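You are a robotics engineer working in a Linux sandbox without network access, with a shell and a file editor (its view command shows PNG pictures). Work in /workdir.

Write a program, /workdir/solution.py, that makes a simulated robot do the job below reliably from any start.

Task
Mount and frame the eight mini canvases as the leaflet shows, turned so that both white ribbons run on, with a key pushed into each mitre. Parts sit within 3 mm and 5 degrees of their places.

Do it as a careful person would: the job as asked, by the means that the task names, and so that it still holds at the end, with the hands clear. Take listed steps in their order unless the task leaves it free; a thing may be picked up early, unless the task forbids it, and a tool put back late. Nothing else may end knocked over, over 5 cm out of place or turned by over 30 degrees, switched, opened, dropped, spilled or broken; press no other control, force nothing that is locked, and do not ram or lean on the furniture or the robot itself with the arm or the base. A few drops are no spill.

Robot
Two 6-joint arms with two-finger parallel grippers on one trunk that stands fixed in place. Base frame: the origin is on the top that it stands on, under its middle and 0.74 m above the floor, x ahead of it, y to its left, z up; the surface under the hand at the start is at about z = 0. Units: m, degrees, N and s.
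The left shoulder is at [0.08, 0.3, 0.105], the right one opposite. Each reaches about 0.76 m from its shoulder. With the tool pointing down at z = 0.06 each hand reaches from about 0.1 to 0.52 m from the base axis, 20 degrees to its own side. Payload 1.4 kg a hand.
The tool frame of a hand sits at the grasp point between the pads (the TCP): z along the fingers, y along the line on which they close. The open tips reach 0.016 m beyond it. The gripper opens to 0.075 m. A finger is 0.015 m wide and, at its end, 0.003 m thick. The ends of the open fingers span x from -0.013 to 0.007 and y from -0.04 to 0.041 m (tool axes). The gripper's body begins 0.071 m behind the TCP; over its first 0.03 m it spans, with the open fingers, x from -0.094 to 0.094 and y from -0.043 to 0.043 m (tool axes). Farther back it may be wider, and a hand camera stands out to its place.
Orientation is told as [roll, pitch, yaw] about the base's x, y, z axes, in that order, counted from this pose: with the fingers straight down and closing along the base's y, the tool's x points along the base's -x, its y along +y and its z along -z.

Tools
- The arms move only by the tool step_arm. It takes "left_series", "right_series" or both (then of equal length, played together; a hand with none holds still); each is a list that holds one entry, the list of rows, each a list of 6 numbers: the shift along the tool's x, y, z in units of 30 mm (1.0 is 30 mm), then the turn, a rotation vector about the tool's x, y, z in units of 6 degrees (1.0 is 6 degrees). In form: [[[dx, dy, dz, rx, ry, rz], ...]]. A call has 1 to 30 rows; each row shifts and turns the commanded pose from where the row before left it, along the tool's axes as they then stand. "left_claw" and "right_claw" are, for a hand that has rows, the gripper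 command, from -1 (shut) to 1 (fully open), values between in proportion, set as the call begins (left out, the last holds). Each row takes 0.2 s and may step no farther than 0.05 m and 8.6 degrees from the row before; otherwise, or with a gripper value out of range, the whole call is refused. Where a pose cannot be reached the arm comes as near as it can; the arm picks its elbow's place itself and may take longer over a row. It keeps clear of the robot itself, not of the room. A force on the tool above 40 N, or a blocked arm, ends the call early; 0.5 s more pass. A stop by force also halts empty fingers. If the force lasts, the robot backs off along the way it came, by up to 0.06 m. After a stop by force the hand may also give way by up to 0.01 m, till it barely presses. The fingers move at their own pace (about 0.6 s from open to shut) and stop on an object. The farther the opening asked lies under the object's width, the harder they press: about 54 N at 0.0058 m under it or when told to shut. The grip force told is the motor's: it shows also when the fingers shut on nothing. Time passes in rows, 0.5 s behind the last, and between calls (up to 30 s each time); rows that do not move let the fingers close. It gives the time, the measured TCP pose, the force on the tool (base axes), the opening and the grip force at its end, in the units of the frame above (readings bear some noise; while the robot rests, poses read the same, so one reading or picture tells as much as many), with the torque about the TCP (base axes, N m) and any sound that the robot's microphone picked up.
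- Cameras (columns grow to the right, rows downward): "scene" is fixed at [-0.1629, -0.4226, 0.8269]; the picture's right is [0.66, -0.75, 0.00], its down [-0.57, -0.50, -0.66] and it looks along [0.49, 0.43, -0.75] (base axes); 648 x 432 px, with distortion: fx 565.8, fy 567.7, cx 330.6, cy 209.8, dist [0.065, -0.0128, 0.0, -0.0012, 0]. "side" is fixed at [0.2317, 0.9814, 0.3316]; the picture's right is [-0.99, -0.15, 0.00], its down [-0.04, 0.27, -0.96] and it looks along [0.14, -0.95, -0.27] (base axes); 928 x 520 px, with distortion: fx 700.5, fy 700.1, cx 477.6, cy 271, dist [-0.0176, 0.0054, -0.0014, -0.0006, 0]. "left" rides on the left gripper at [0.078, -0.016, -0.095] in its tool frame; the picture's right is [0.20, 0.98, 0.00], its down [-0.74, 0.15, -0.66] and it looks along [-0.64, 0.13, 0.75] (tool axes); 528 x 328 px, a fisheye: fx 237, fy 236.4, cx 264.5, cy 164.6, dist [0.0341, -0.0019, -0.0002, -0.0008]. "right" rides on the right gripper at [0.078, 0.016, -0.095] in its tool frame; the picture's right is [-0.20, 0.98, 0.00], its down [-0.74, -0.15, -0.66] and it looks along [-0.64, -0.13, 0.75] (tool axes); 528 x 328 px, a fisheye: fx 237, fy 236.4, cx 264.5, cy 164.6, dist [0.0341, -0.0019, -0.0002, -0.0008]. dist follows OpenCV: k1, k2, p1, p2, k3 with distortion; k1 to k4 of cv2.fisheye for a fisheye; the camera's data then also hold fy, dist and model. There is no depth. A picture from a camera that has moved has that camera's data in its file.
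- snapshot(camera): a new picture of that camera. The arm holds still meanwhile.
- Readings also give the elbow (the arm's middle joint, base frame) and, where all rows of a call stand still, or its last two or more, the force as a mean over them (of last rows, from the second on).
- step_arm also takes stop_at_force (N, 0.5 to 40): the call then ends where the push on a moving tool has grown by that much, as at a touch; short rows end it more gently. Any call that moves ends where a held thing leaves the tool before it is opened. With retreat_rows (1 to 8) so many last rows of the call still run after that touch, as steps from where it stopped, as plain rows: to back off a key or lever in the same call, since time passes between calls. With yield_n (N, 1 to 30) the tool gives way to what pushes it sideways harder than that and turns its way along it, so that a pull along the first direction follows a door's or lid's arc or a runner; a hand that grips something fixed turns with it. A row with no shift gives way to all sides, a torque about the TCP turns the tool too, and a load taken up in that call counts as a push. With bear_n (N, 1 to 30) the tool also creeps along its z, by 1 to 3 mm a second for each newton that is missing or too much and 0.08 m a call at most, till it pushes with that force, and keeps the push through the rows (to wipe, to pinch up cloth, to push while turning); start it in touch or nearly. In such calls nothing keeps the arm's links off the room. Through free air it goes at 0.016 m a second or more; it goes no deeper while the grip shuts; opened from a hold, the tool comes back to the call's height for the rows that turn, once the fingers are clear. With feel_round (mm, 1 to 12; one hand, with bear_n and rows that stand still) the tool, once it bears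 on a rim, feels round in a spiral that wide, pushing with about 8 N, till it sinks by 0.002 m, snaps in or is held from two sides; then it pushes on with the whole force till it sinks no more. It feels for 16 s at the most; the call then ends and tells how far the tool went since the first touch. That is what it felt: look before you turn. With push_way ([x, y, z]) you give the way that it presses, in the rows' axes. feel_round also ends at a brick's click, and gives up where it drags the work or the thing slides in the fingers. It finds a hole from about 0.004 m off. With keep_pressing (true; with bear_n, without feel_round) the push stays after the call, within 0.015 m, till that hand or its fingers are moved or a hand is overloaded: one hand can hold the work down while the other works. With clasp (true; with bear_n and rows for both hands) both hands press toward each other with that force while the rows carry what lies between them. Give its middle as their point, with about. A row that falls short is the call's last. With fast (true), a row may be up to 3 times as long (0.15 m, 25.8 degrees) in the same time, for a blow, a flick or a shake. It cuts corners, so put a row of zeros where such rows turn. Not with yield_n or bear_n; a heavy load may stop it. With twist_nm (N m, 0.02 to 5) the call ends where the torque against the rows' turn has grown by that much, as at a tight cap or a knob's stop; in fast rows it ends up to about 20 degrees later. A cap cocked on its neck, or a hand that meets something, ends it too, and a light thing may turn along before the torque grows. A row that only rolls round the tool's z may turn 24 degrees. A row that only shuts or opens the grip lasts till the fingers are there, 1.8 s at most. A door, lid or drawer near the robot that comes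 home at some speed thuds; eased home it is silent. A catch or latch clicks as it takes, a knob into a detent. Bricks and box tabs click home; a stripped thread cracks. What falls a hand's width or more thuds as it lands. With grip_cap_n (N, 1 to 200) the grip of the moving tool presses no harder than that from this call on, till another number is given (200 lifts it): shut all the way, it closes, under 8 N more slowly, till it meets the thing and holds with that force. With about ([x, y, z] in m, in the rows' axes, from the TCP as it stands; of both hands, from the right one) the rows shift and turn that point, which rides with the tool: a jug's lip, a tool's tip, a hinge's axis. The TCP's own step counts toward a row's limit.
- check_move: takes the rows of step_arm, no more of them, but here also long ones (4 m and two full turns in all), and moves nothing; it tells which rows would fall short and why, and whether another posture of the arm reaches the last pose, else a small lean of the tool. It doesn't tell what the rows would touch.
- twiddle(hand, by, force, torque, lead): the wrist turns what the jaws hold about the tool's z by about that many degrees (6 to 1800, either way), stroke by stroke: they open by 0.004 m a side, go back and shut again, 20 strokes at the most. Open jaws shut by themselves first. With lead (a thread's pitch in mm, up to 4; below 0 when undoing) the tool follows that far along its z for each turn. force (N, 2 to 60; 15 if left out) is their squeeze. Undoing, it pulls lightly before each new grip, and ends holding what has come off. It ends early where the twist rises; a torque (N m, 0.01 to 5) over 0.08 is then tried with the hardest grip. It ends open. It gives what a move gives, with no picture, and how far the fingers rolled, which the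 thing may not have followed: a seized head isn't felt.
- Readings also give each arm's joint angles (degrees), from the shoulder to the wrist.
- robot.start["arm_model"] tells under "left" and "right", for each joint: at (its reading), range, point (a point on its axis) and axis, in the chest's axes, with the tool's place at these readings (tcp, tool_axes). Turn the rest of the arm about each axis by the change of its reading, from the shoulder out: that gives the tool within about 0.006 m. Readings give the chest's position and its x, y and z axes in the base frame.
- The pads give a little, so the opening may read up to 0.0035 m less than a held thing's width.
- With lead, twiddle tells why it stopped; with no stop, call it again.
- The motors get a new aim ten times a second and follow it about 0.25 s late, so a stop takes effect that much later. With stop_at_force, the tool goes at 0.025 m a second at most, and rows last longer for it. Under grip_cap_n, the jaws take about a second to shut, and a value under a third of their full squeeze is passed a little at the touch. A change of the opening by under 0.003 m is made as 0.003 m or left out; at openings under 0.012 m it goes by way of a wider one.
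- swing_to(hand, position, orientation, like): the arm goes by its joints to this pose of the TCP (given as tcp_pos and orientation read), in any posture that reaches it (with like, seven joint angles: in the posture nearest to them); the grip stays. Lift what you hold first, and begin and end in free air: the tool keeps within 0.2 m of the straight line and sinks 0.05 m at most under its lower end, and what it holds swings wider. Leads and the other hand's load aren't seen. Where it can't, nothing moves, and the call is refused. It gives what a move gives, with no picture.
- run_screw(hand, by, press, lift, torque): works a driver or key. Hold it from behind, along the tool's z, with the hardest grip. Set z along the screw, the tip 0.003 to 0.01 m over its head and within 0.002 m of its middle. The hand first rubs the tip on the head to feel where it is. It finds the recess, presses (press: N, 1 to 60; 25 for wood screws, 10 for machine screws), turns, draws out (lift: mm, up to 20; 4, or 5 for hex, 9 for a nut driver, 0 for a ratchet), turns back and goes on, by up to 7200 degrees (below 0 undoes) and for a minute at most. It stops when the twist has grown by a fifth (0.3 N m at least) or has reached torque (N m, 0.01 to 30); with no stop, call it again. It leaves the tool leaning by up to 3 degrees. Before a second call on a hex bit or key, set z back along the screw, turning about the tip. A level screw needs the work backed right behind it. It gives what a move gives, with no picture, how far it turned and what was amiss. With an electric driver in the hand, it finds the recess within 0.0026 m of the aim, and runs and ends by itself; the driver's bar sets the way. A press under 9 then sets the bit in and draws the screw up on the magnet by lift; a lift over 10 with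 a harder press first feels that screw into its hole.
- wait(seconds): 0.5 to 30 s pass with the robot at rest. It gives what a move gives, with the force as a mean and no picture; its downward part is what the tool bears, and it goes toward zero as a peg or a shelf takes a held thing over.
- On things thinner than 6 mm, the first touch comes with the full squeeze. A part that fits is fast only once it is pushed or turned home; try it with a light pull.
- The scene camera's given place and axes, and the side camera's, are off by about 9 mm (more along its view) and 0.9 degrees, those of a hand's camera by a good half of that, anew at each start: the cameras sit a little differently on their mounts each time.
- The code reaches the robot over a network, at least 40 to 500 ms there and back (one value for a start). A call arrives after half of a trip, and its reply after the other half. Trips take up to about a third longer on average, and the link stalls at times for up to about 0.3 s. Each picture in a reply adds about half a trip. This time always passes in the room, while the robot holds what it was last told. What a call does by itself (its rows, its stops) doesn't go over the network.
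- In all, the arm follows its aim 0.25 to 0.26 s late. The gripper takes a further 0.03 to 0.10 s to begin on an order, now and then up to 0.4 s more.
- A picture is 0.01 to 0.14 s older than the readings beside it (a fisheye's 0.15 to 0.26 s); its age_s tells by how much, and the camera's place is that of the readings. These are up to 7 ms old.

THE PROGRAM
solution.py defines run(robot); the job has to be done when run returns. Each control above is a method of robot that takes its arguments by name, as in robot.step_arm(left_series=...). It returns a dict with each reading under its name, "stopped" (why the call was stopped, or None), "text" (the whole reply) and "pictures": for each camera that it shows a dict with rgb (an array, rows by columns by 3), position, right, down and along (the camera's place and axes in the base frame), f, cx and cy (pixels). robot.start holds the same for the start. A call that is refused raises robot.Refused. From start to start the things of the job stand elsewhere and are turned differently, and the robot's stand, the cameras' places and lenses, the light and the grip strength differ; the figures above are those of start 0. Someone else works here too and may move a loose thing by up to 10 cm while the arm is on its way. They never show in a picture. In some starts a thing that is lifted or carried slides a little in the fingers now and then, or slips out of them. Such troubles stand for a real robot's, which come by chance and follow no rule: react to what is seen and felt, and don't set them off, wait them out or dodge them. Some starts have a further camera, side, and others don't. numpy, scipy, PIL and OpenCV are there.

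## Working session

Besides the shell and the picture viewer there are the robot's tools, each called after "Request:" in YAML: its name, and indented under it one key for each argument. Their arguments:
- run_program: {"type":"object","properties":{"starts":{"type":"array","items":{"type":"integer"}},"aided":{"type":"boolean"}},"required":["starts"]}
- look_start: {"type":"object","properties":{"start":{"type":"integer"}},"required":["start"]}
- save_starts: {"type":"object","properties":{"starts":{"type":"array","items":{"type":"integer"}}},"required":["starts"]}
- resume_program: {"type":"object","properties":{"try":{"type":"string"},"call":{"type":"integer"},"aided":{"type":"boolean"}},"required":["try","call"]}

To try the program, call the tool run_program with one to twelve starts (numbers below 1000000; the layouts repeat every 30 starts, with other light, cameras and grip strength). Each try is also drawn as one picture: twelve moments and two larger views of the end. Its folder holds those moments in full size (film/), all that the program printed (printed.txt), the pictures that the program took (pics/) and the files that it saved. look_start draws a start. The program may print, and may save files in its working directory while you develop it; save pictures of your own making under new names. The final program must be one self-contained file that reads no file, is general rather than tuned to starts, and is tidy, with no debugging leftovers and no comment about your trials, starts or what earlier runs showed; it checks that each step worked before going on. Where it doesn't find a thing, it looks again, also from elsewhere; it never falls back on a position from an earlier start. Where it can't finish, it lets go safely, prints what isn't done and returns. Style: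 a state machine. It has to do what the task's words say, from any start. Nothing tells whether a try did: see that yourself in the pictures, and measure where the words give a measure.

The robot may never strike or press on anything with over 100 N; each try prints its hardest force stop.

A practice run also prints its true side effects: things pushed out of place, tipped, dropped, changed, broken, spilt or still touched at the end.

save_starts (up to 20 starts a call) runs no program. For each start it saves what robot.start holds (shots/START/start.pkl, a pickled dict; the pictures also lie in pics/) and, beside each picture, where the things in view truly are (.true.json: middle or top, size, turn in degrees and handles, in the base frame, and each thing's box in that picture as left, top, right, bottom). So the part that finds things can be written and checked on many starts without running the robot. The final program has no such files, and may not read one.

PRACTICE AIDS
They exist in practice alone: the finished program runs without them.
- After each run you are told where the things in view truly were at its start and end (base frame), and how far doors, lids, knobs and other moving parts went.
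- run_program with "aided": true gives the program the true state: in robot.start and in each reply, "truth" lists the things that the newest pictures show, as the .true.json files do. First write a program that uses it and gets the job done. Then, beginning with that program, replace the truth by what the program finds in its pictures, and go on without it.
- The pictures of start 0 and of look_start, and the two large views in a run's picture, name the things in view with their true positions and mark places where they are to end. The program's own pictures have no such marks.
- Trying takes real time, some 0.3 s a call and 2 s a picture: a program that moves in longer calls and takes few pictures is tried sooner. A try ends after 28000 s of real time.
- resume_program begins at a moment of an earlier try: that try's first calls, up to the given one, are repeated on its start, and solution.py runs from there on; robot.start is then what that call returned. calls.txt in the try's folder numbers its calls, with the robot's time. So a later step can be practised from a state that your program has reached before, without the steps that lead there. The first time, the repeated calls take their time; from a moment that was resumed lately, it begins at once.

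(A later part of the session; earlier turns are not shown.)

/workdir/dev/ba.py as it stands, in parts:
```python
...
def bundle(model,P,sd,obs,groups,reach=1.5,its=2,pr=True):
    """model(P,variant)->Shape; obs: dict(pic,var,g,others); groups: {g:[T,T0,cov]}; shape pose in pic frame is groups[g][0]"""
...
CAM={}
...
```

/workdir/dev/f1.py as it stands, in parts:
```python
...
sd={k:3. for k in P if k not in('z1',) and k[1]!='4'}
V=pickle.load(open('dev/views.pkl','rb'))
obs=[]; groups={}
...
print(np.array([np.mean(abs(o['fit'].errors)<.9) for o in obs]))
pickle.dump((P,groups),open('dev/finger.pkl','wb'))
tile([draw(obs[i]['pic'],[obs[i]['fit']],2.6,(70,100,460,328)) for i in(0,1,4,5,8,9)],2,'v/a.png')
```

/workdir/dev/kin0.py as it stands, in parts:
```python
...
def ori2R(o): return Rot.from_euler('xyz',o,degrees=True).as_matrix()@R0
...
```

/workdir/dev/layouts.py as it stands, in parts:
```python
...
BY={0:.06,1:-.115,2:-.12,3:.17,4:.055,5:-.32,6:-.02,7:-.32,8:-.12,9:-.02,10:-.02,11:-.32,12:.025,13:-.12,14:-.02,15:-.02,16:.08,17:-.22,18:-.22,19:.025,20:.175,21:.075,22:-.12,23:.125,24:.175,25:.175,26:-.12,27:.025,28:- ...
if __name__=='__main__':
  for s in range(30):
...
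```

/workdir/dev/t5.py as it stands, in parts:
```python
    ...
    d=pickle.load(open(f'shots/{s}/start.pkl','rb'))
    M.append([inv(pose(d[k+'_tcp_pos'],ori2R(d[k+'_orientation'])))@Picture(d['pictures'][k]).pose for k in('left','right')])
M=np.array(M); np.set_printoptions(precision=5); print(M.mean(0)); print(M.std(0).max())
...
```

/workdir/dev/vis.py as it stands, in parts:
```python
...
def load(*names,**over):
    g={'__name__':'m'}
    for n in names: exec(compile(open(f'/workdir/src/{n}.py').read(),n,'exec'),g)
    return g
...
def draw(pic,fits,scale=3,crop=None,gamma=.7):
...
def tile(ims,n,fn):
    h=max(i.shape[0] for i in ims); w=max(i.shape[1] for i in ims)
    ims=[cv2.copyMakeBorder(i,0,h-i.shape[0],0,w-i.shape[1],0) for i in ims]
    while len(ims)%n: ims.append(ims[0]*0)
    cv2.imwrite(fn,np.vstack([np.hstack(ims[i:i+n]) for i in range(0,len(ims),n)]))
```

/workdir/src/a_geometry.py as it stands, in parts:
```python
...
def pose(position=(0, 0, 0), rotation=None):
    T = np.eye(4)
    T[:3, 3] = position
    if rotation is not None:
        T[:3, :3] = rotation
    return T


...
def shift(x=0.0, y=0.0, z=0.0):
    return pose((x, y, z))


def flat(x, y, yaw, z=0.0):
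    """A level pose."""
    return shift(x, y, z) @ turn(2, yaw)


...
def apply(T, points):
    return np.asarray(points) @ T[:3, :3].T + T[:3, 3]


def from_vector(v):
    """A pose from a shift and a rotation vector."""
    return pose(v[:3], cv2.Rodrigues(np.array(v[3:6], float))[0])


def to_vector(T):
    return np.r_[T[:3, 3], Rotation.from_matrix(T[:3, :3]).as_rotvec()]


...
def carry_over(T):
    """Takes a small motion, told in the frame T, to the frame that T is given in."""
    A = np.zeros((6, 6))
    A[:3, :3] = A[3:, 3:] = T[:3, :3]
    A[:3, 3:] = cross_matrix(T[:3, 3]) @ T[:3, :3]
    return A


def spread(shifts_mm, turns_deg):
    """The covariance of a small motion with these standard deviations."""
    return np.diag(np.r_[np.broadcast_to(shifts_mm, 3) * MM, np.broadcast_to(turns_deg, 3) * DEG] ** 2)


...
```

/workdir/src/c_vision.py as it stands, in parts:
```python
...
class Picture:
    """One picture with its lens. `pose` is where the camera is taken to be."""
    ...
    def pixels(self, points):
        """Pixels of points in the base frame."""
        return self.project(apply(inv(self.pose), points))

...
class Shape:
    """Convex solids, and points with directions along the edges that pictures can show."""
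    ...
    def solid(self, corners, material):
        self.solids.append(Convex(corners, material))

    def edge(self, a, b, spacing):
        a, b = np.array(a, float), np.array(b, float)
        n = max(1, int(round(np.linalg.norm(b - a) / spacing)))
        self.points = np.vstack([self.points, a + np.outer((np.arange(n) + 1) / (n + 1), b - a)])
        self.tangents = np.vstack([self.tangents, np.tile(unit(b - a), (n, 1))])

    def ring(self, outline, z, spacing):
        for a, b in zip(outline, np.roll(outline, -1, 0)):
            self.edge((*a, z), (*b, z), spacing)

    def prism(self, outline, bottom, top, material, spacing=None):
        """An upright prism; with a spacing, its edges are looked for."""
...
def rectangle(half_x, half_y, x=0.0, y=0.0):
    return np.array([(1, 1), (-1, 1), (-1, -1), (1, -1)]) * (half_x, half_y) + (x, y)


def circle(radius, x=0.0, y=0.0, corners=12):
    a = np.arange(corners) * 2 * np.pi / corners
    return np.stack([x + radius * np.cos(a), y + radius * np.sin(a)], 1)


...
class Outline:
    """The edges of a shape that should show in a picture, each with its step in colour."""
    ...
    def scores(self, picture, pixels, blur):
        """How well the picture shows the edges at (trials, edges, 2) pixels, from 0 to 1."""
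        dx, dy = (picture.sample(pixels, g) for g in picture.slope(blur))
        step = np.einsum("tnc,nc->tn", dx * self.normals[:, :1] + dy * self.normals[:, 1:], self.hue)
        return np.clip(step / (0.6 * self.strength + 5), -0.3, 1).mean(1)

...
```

View /workdir/v/a.png

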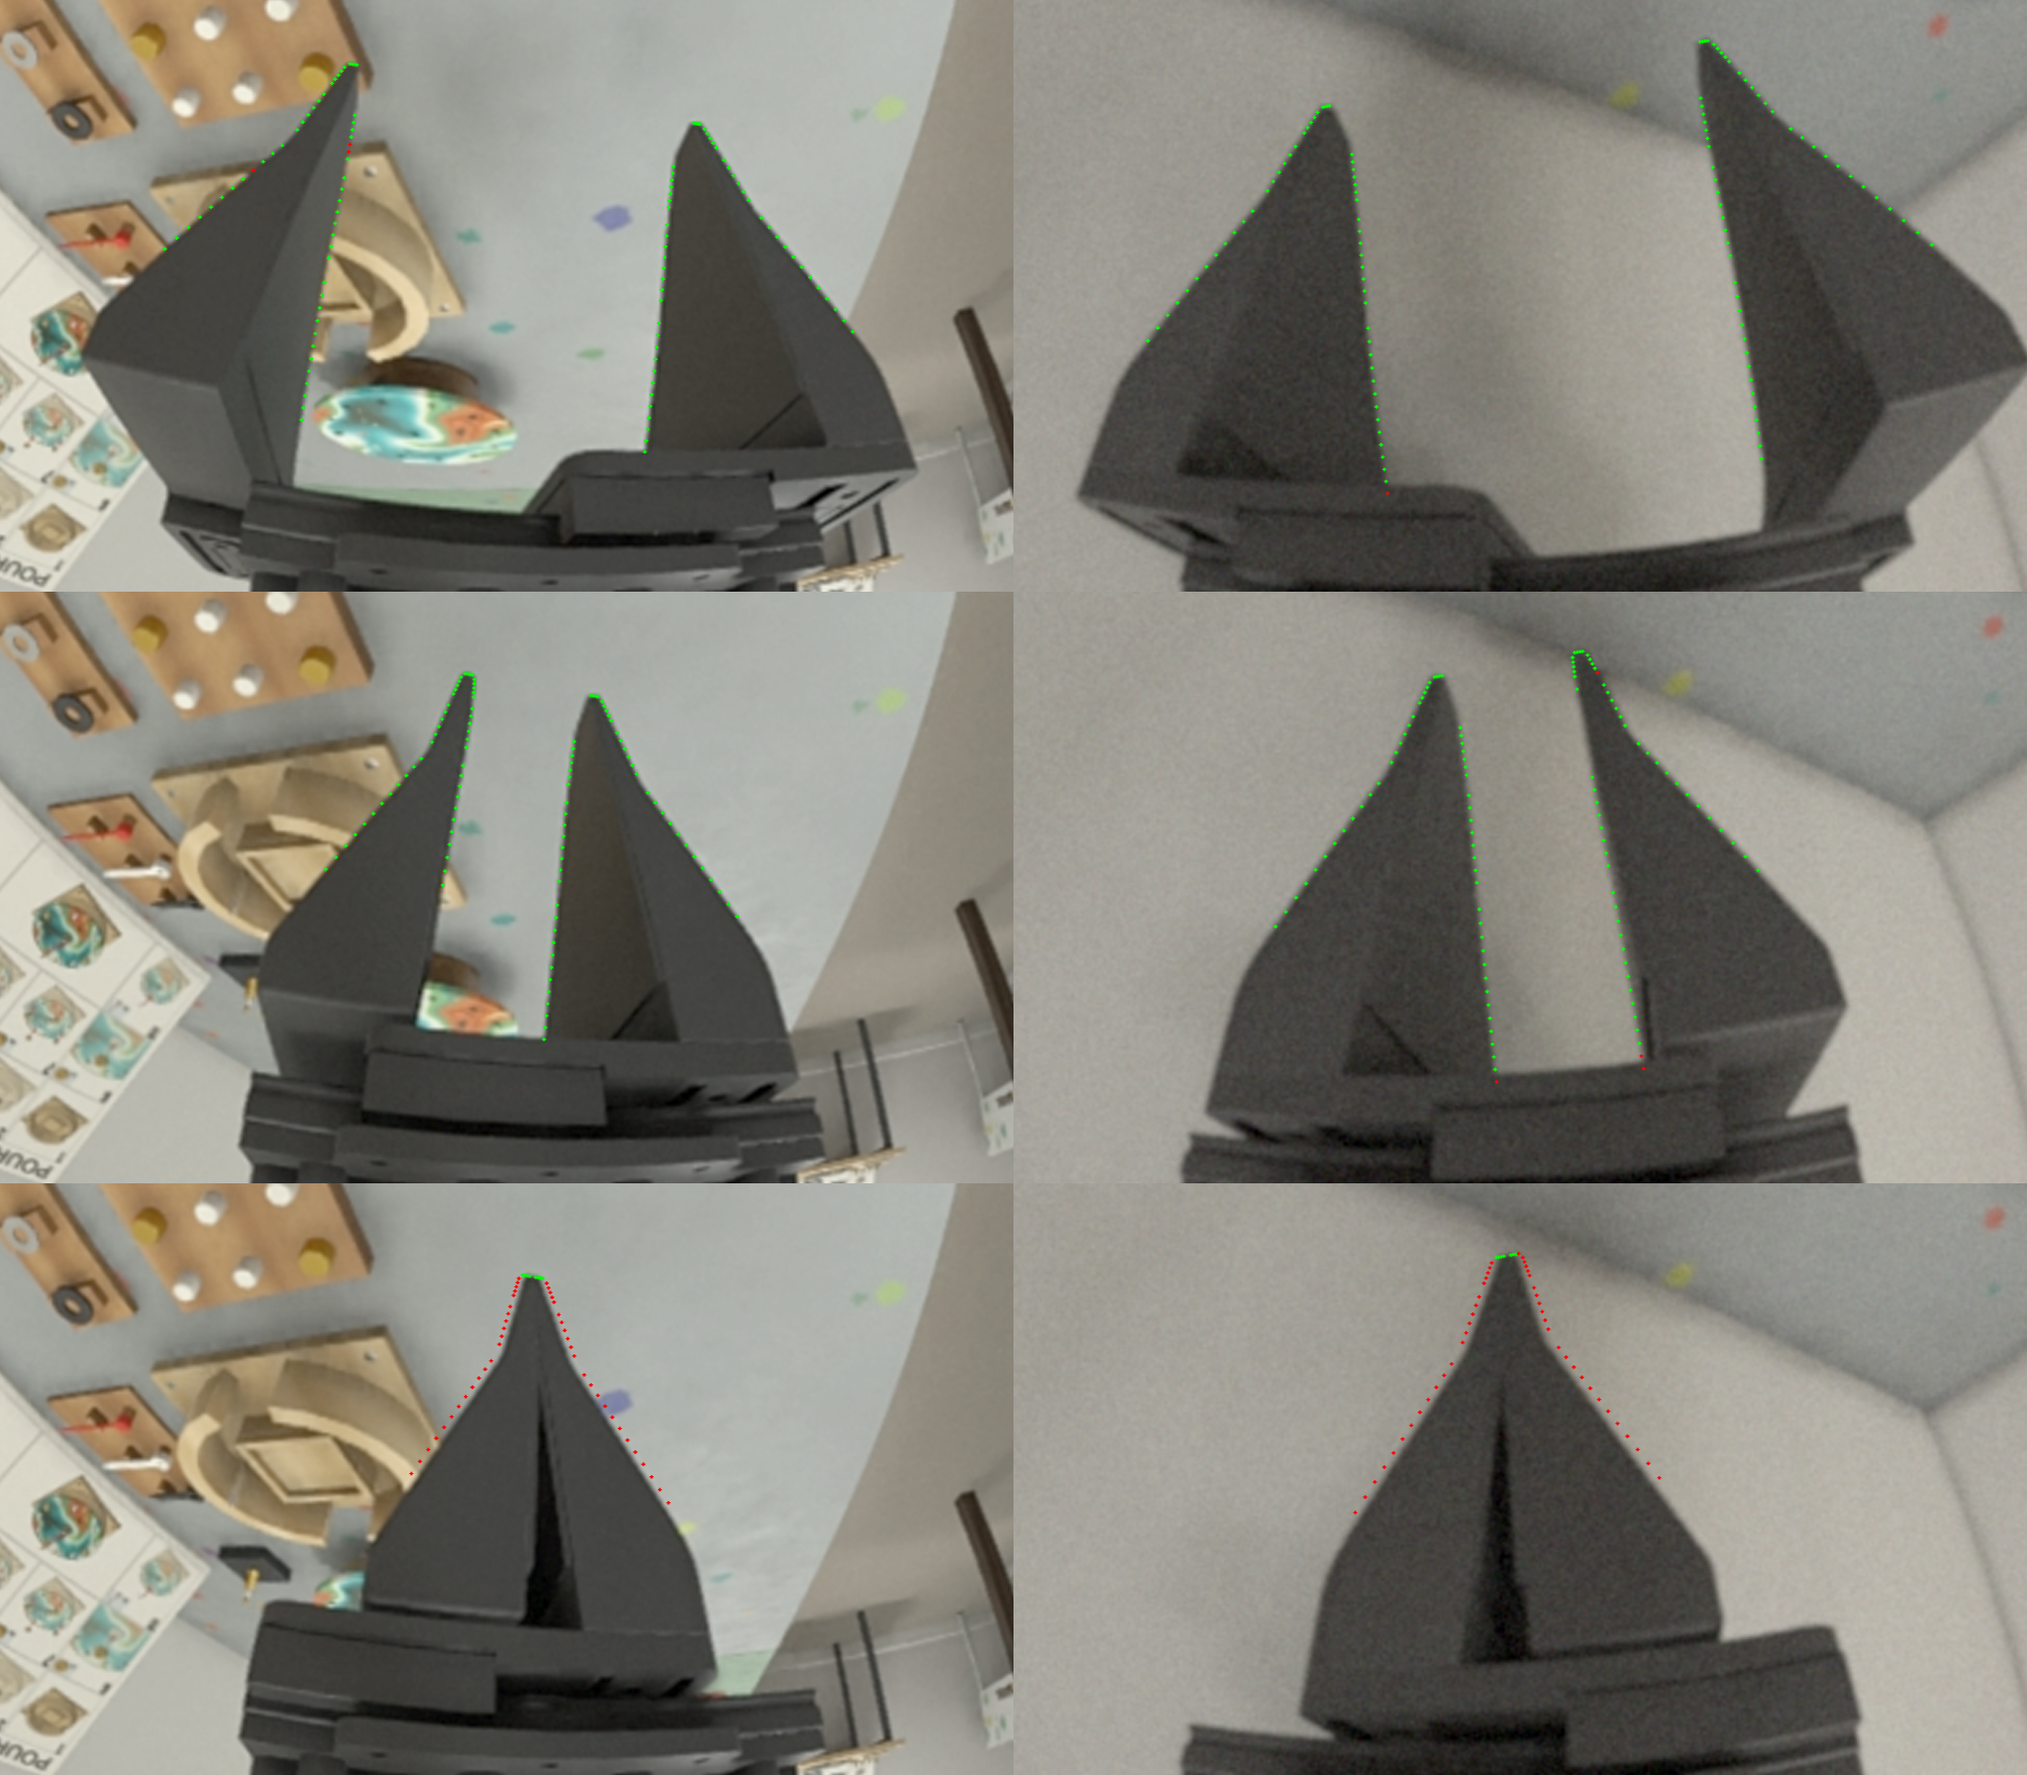

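```bash
cd /workdir && cat > dev/b2.py <<'E'
from ba import *
from kin0 import ori2R
FL=np.array([(16,7,-4.4,.2,2.76),(6.2,6.9,-13.5,.06,4.57),(-11,7,-28.8,.94,7.56),(-43,7,-58,2.96,20.9),(-64,7,-62,3.5,24)])*MM
def finger(op):
    s=Shape()
    for sg in(1,-1):
        L=np.array([[(f,i,z),(f,o,z),(b,o,z),(b,i,z)] for z,f,b,i,o in FL]); L=(L+(0,op/2,0))*(1,sg,1)
        for i in range(4):
            s.solid(np.vstack(L[i:i+2]),'finger')
            for j in(0,1,3):
                if i<3: s.edge(L[i,j],L[i+1,j],2*MM if i==0 else 3*MM)
        s.edge(L[0,0],L[0,1],.7*MM)
    s.solid([(x,y,z) for x in(-.094,.009) for y in(-.065,.065) for z in(-.058,-.075)],'finger')
    return s
FO=finger(.075)
_,GR=pickle.load(open('dev/finger.pkl','rb'))
def mount(s,k): return shift(z=-.0018)@inv(GR[(s,k)][0])@CAM[k]
def tool(v): return pose(v['prev'][v['k']+'_tcp_pos'],ori2R(v['prev'][v['k']+'_orientation']))
def board(P,var=0):
    p={k:v*MM for k,v in P.items()}; s=Shape()
    s.prism(rectangle(p['hx'],p['hy']),.006,p['zb'],'board'); s.ring(rectangle(p['hx'],p['hy']),p['zb'],12*MM)
    for i in(-.5,.5):
        for j in(-1.5,-.5,.5,1.5):
            x,y=i*p['px'],j*p['py']
            s.prism(rectangle(p['pl'],p['pl'],x,y),p['zb'],p['zp'],'board',10*MM if var else None)
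            s.prism(rectangle(p['bl'],p['bl'],x,y),p['zp'],p['zt'],'pale',7*MM)
    for a in(1,-1):
        for b in(1,-1):
            for x,y in((a*p['lx'],b*p['ly']),(a*p['sx'],b*p['sy'])):
                s.prism(circle(p['dr'],x,y,16),p['zb'],p['zd'],'dowel',6*MM if var else None)
    s.prism(rectangle(p['jx'],p['jy']),0,.006,'pale',20*MM if var else None)
    for a in(1,-1):
        for r in(rectangle((p['jx']-p['hx']-p['g'])/2,p['cl'],a*(p['jx']+p['hx']+p['g'])/2),rectangle(p['cs'],(p['jy']-p['hy']-p['g'])/2,0,a*(p['jy']+p['hy']+p['g'])/2)):
            s.prism(r,.006,p['zc'],'pale'); 
            if var: s.ring(r,p['zc'],15*MM)
    return s
P=dict(hx=95,hy=160,zb=15,px=62,py=62,pl=20,zp=21,bl=15,zt=29,lx=82,ly=85,sx=35,sy=147,dr=3,zd=31,jx=105,jy=170,g=.5,cl=110,cs=55,zc=14)
BYS={0:.06,15:-.02,25:.175,29:-.32,1:-.12,12:.025}
if __name__=='__main__':
    V=[v for v in pickle.load(open('dev/views.pkl','rb')) if v['tag']=='view']
    rng=np.random.default_rng(0); B=board(P); out=[]
    import time
    for v in V[::12]:
        t0=time.time()
        pic=Picture(v['d']); T=tool(v); pic.pose=T@mount(v['s'],v['k']); T0=flat(.32,BYS[v['s']],0)
        A=carry_over(inv(T0)@T@shift(z=-.1)); C=A@spread(5,2.5)@A.T+spread((6,6,1),(.1,.1,.5))
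        oth=[(FO,T)]; ol=Outline(pic,B,T0,oth)
        best=np.zeros((1,6))
        for blur,n,sc in((6,1500,1),(4,600,.35),(2.5,400,.15)):
            D=best[rng.integers(len(best),size=n)]+rng.multivariate_normal(np.zeros(6),C,n)*sc
            pts=ol.points+D[:,None,:3]+np.cross(D[:,None,3:],ol.points)
            S=ol.scores(pic,pic.pixels(apply(T0,pts)),blur); best=D[np.argsort(-S)[:5]]
        f=Fit(pic,B,T0,C,oth,start=T0@from_vector(best[0]),reaches=(6,4,3,2))
        print(v['s'],v['k'],S.max(),f.share,f.count,to_vector(inv(T0)@f.pose)*np.r_[[1e3]*3,[1/DEG]*3],time.time()-t0)
        out.append(draw(pic,[f],1.3,(0,0,528,230)))
    tile(out[:18],3,'v/a.png')
E
time python dev/b2.py
```

```text
0 left 0.8837950793970094 0.6454545454545455 142 [ 5.97  3.35  3.59 -2.45 -3.34  4.95] 0.1446683406829834
0 left 0.8930377048788606 0.5992217898832685 154 [10.33  9.27 12.14 -4.18 -0.95  3.42] 0.11857032775878906
0 left 0.798087919450593 0.5443548387096774 135 [10.22  7.65  3.78 -1.23 -1.33  3.93] 0.11606287956237793
0 right 0.8805508694112305 0.4090909090909091 108 [-8.89  0.99 -4.57 -0.24  1.5   1.85] 0.11734628677368164
0 right 0.7983462389429713 0.49361702127659574 116 [-0.31 -1.01 -5.78 -0.81  3.38  3.5 ] 0.10675954818725586
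15 left 0.860294229533997 0.4857142857142857 119 [-12.62 -14.11   6.95  -2.65   2.78  -3.34] 0.12143802642822266
15 left 0.9218813975715253 0.6385542168674698 159 [ -3.41 -10.83   6.41  -2.9   -0.45  -1.48] 0.11726808547973633
15 right 0.8309446214602176 0.45662100456621 100 [ 4.63 11.33  8.39  3.9  -3.78  0.37] 0.11129331588745117
15 right 0.8813238054230806 0.4979757085020243 123 [ 4.67 23.99 12.63  3.57 -2.35 -0.32] 0.11173534393310547
25 left 0.8959857778965353 0.5162790697674419 111 [-5.95 -0.45 10.13 -2.08  2.37  0.86] 0.10931539535522461
25 left 0.9098292537615491 0.4980237154150198 126 [ 3.63  4.76  9.18 -0.55 -2.61  1.55] 0.12969136238098145
25 right 0.8068724023441537 0.4132231404958678 100 [ 2.64  0.26  2.7   0.91 -0.69  0.57] 0.13005781173706055
25 right 0.8543639724792963 0.5307692307692308 138 [ 5.1  -7.86 -4.74 -0.39  1.06  0.36] 0.1331024169921875
29 right 0.9244930776428003 0.6854838709677419 170 [ -4.51 -13.73  14.04  -3.56   3.36  -0.15] 0.1309061050415039
29 right 0.9503354851717903 0.7449392712550608 184 [-13.11  -7.47   8.09   0.24   3.42   0.62] 0.12024402618408203
29 right 0.9461877343956997 0.5098814229249012 129 [-3.25  0.3   8.95 -0.05 -0.08  0.17] 0.12241649627685547
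1 left 0.9049669895719965 0.6714801444043321 186 [-1.37 -2.72 -0.09 -0.86  2.24  0.6 ] 0.13971924781799316
1 left 0.8774793774694011 0.6895161290322581 171 [-5.65  6.01  2.48 -1.08  3.18 -0.16] 0.12719345092773438
1 right 0.8749162091629548 0.4177215189873418 99 [-4.63 -2.19  3.68  0.73  1.64  1.19] 0.12952518463134766
1 right 0.7869935143498746 0.5071942446043165 141 [-13.35   6.24   3.71   1.17   3.39   1.44] 0.14311647415161133
12 left 0.8807762534236345 0.5261044176706827 131 [-8.54  8.98  4.03 -0.48  4.57 -2.43] 0.12346196174621582
12 left 0.8586213276988491 0.5648148148148148 122 [-11.    10.28   4.91   0.33   4.68  -2.25] 0.11832237243652344
12 right 0.8596651493309436 0.6485355648535565 155 [-9.78 -6.77  4.53  1.25  2.79  0.29] 0.12452340126037598
12 right 0.9059089663008558 0.5555555555555556 145 [-0.72 -0.46  5.18  2.58  1.61 -0.47] 0.1343691349029541
real	0m3.708s
user	0m3.715s
sys	0m0.328s
```

View /workdir/v/a.png

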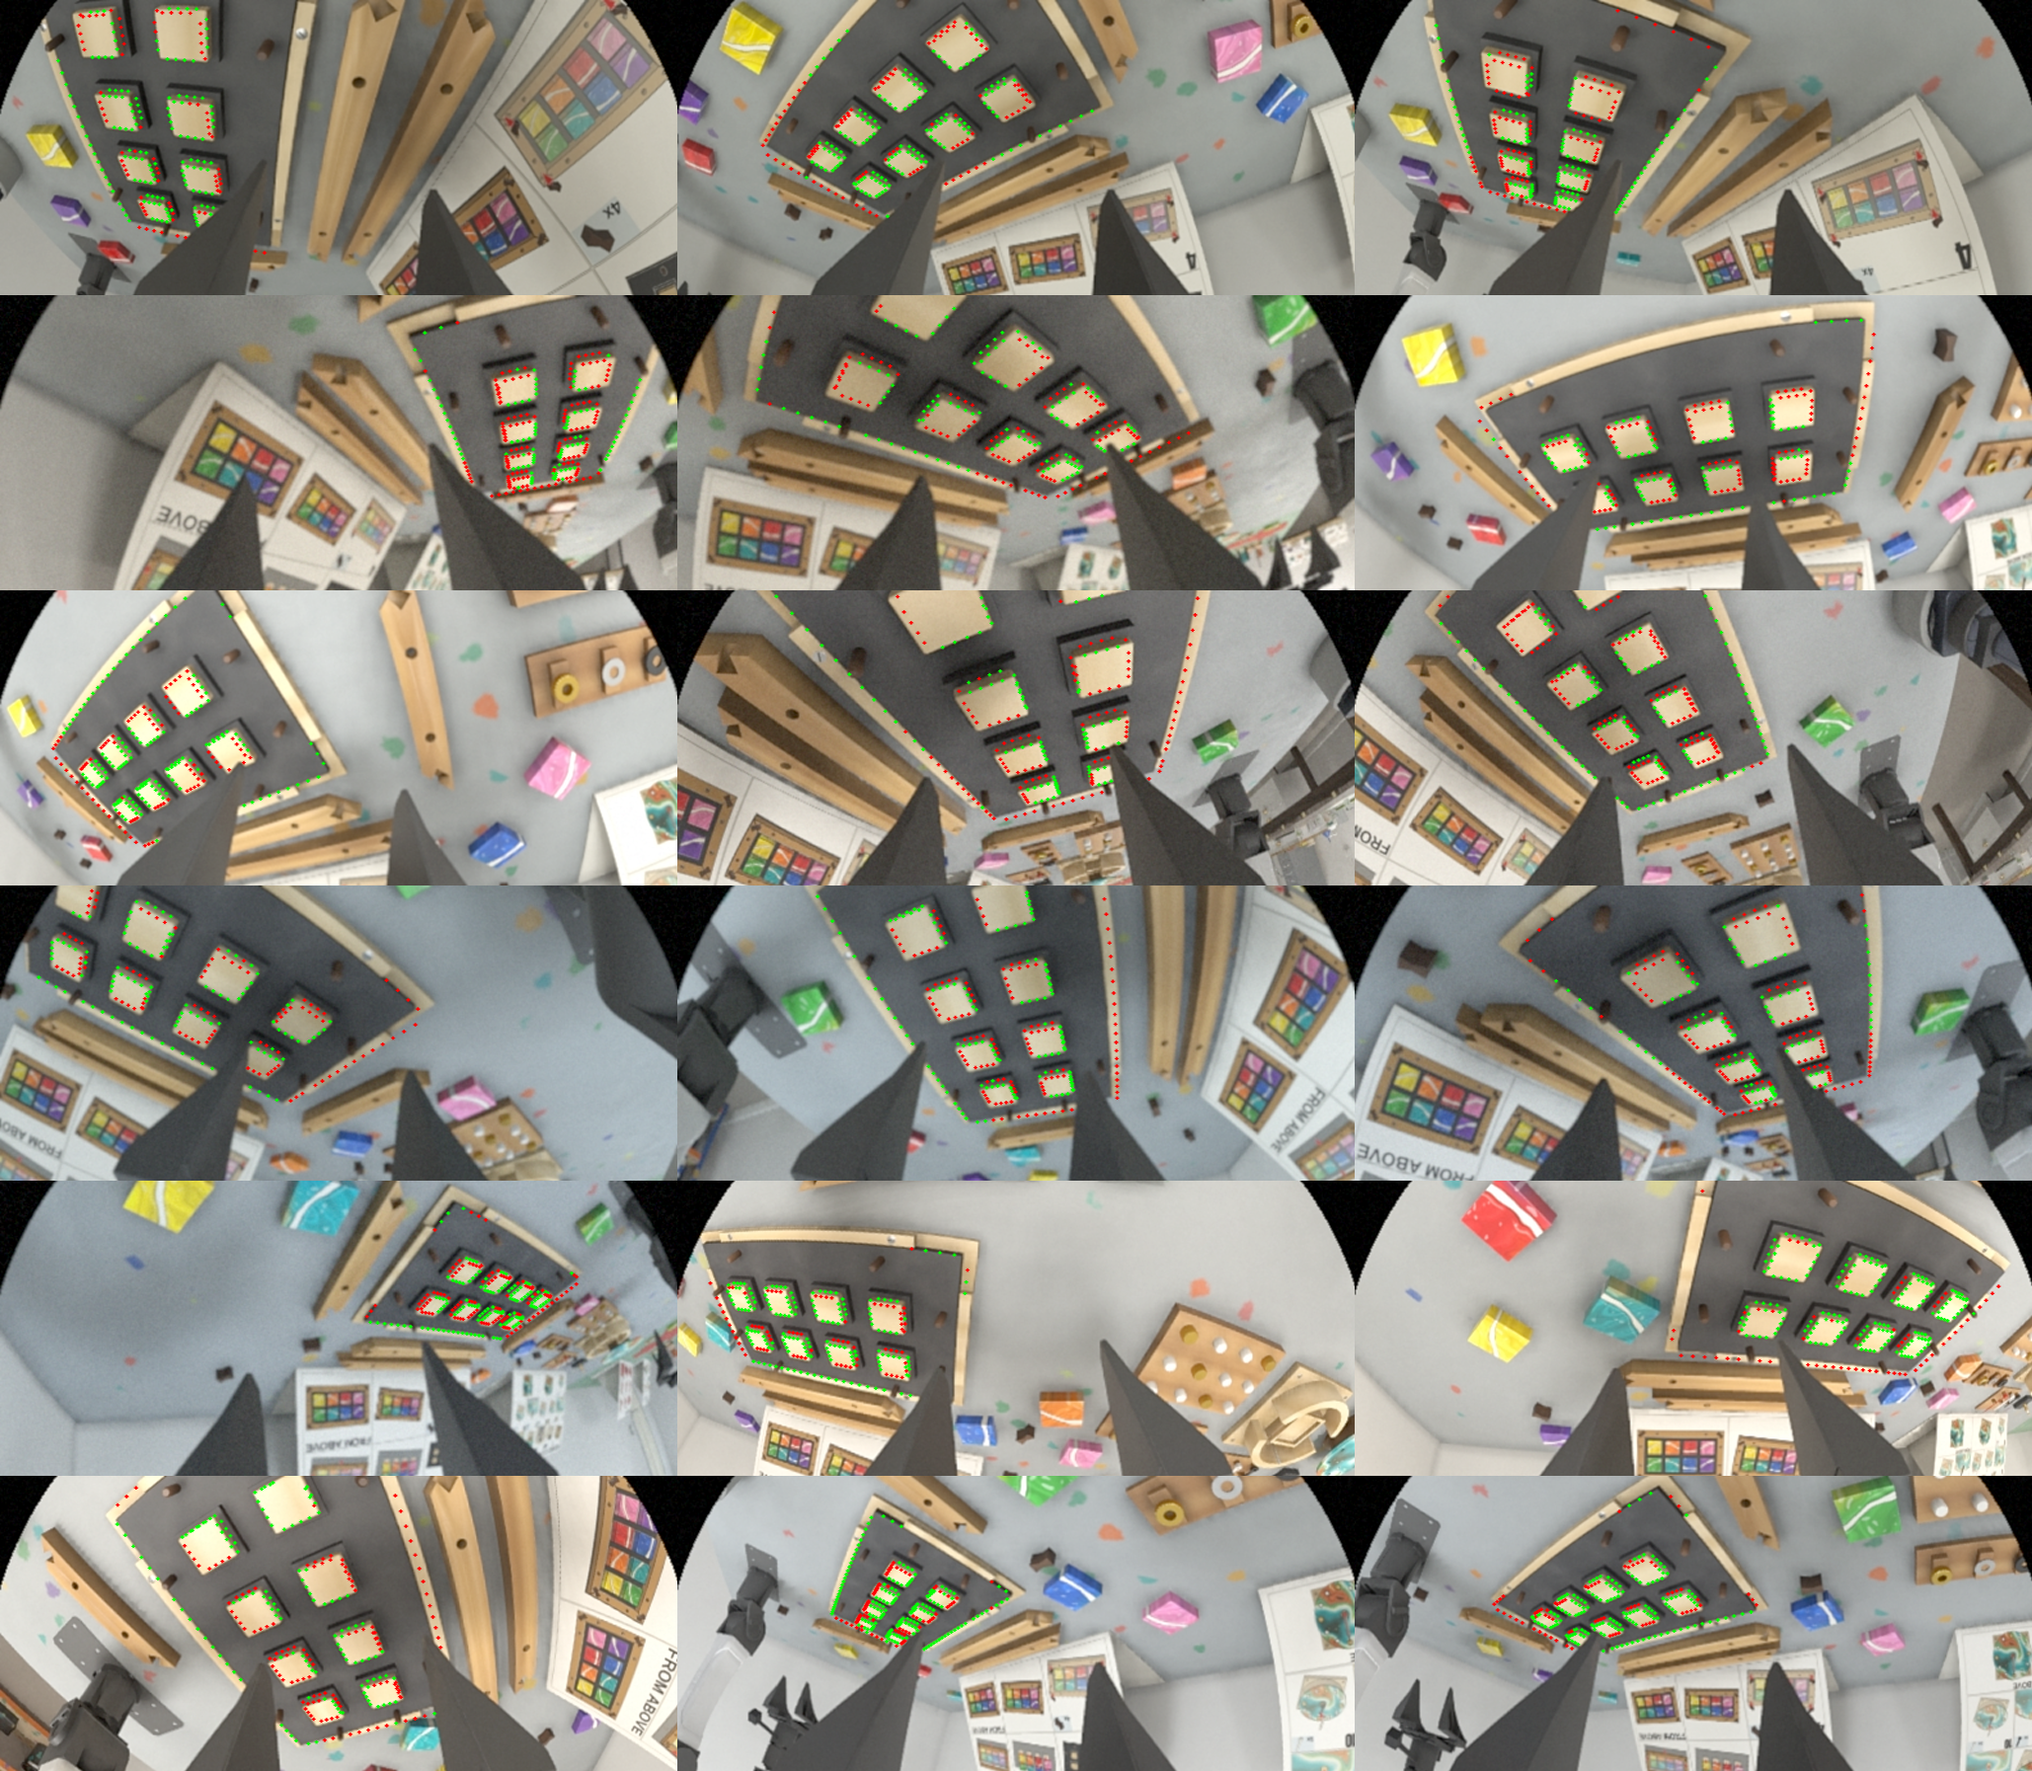

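```bash
cd /workdir && cat > dev/b3.py <<'E'
from b2 import *
V=[v for v in pickle.load(open('dev/views.pkl','rb')) if v['tag']=='view']
rng=np.random.default_rng(0); P.update(bl=16.5,px=65,py=65,pl=22)
def init(V):
    B=board(P); obs=[]; groups={}
    for i,v in enumerate(V):
        pic=Picture(v['d']); T=tool(v); pic.pose=T@mount(v['s'],v['k']); T0=flat(.32,BYS[v['s']],0)
        A=carry_over(inv(T0)@T@shift(z=-.1)); C=A@spread(5,2.5)@A.T+spread((6,6,1),(.1,.1,.5))
        oth=[(FO,T)]; ol=Outline(pic,B,T0,oth)
        best=np.zeros((1,6))
        for blur,n,sc in((6,1500,1),(4,600,.35),(2.5,400,.15)):
            D=best[rng.integers(len(best),size=n)]+rng.multivariate_normal(np.zeros(6),C,n)*sc
            pts=ol.points+D[:,None,:3]+np.cross(D[:,None,3:],ol.points)
            S=ol.scores(pic,pic.pixels(apply(T0,pts)),blur); best=D[np.argsort(-S)[:5]]
        f=Fit(pic,B,T0,C,oth,start=T0@from_vector(best[0]),reaches=(6,4,3,2)); pic.slopes={}
        obs.append(dict(pic=pic,var=0,g=i,others=oth)); groups[i]=[f.pose,T0,C*9]
    return obs,groups
if __name__=='__main__':
    obs,groups=init(V[::3])
    for r in(5,3,2): bundle(board,P,dict(px=3,py=3,bl=3,zt=3,zp=3,hx=.5),obs,groups,r,2)
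    for o in obs:o['var']=1
    sd={k:3 for k in P if k not in('hy','zb','g')}
    for r in(4,3,2,1.5): bundle(board,P,sd,obs,groups,r,2)
    print(P)
    tile([draw(obs[i]['pic'],[obs[i]['fit']],3.6,(0,0,528,160)) for i in(0,20,29)],1,'v/a.png')
E
time python dev/b3.py
```

```text
reach 5 n 27432 inl 0.785 rms 0.359
reach 5 n 27390 inl 0.863 rms 0.274
hx=95.24(0.03) px=64.83(0.03) py=64.85(0.02) zp=26.12(0.04) bl=16.41(0.01) zt=31.31(0.03)
reach 3 n 27364 inl 0.862 rms 0.326
reach 3 n 27367 inl 0.891 rms 0.312
hx=95.29(0.03) px=64.82(0.03) py=64.81(0.02) zp=25.27(0.04) bl=16.40(0.01) zt=31.40(0.03)
reach 2 n 27365 inl 0.920 rms 0.287
reach 2 n 27359 inl 0.920 rms 0.260
hx=95.34(0.03) px=64.85(0.03) py=64.77(0.02) zp=24.83(0.04) bl=16.43(0.01) zt=31.39(0.03)
reach 4 n 62920 inl 0.630 rms 0.369
reach 4 n 62557 inl 0.809 rms 0.384
hx=95.12(0.02) px=65.00(0.02) py=64.97(0.01) pl=20.98(0.01) zp=23.77(0.02) bl=16.39(0.01) zt=30.49(0.02) lx=82.22(0.02) ly=89.57(0.02) sx=34.94(0.02) sy=147.24(0.03) dr=3.30(0.01) zd=31.17(0.02) jx=106.24(0.02) jy=171.06(0.03) cl=119.63(0.27) cs=60.02(0.08) zc=13.83(0.03)
reach 3 n 62301 inl 0.874 rms 0.354
reach 3 n 62274 inl 0.878 rms 0.345
hx=95.15(0.02) px=64.99(0.02) py=64.95(0.01) pl=20.85(0.01) zp=23.66(0.02) bl=16.41(0.01) zt=30.56(0.02) lx=82.27(0.02) ly=89.90(0.02) sx=34.94(0.02) sy=147.20(0.03) dr=3.36(0.01) zd=31.27(0.02) jx=106.25(0.02) jy=171.05(0.03) cl=119.99(0.07) cs=60.08(0.08) zc=13.91(0.03)
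reach 2 n 62228 inl 0.887 rms 0.343
reach 2 n 62195 inl 0.884 rms 0.336
hx=95.17(0.02) px=64.99(0.02) py=64.94(0.01) pl=20.79(0.01) zp=23.70(0.02) bl=16.44(0.01) zt=30.57(0.02) lx=82.28(0.02) ly=89.95(0.02) sx=34.95(0.02) sy=147.21(0.03) dr=3.42(0.01) zd=31.13(0.03) jx=106.25(0.03) jy=171.06(0.04) cl=120.00(0.08) cs=60.07(0.08) zc=13.93(0.03)
reach 1.5 n 62144 inl 0.883 rms 0.334
reach 1.5 n 62079 inl 0.880 rms 0.329
hx=95.17(0.02) px=64.99(0.02) py=64.95(0.01) pl=20.74(0.01) zp=23.80(0.02) bl=16.46(0.01) zt=30.57(0.02) lx=82.28(0.02) ly=89.97(0.02) sx=34.95(0.02) sy=147.23(0.03) dr=3.49(0.01) zd=30.97(0.03) jx=106.26(0.03) jy=171.08(0.04) cl=119.99(0.08) cs=60.06(0.08) zc=13.93(0.03)
{'hx': np.float64(95.16883316294573), 'hy': 160, 'zb': 15, 'px': np.float64(64.98671971348861), 'py': np.float64(64.94750996862106), 'pl': np.float64(20.743962872418546), 'zp': np.float64(23.798768715318108), 'bl': np.float64(16.457516784435796), 'zt': np.float64(30.56638631941875), 'lx': np.float64(82.28346654697556), 'ly': np.float64(89.96766535468257), 'sx': np.float64(34.95469990170031), 'sy': np.float64(147.2268965319898), 'dr': np.float64(3.487575171415896), 'zd': np.float64(30.968881953476824), 'jx': np.float64(106.258319607846), 'jy': np.float64(171.08021785306775), 'g': 0.5, 'cl': np.float64(119.98568512947809), 'cs': np.float64(60.05886548694729), 'zc': np.float64(13.929579981699009)}
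real	0m36.194s
user	0m35.814s
sys	0m1.075s
```

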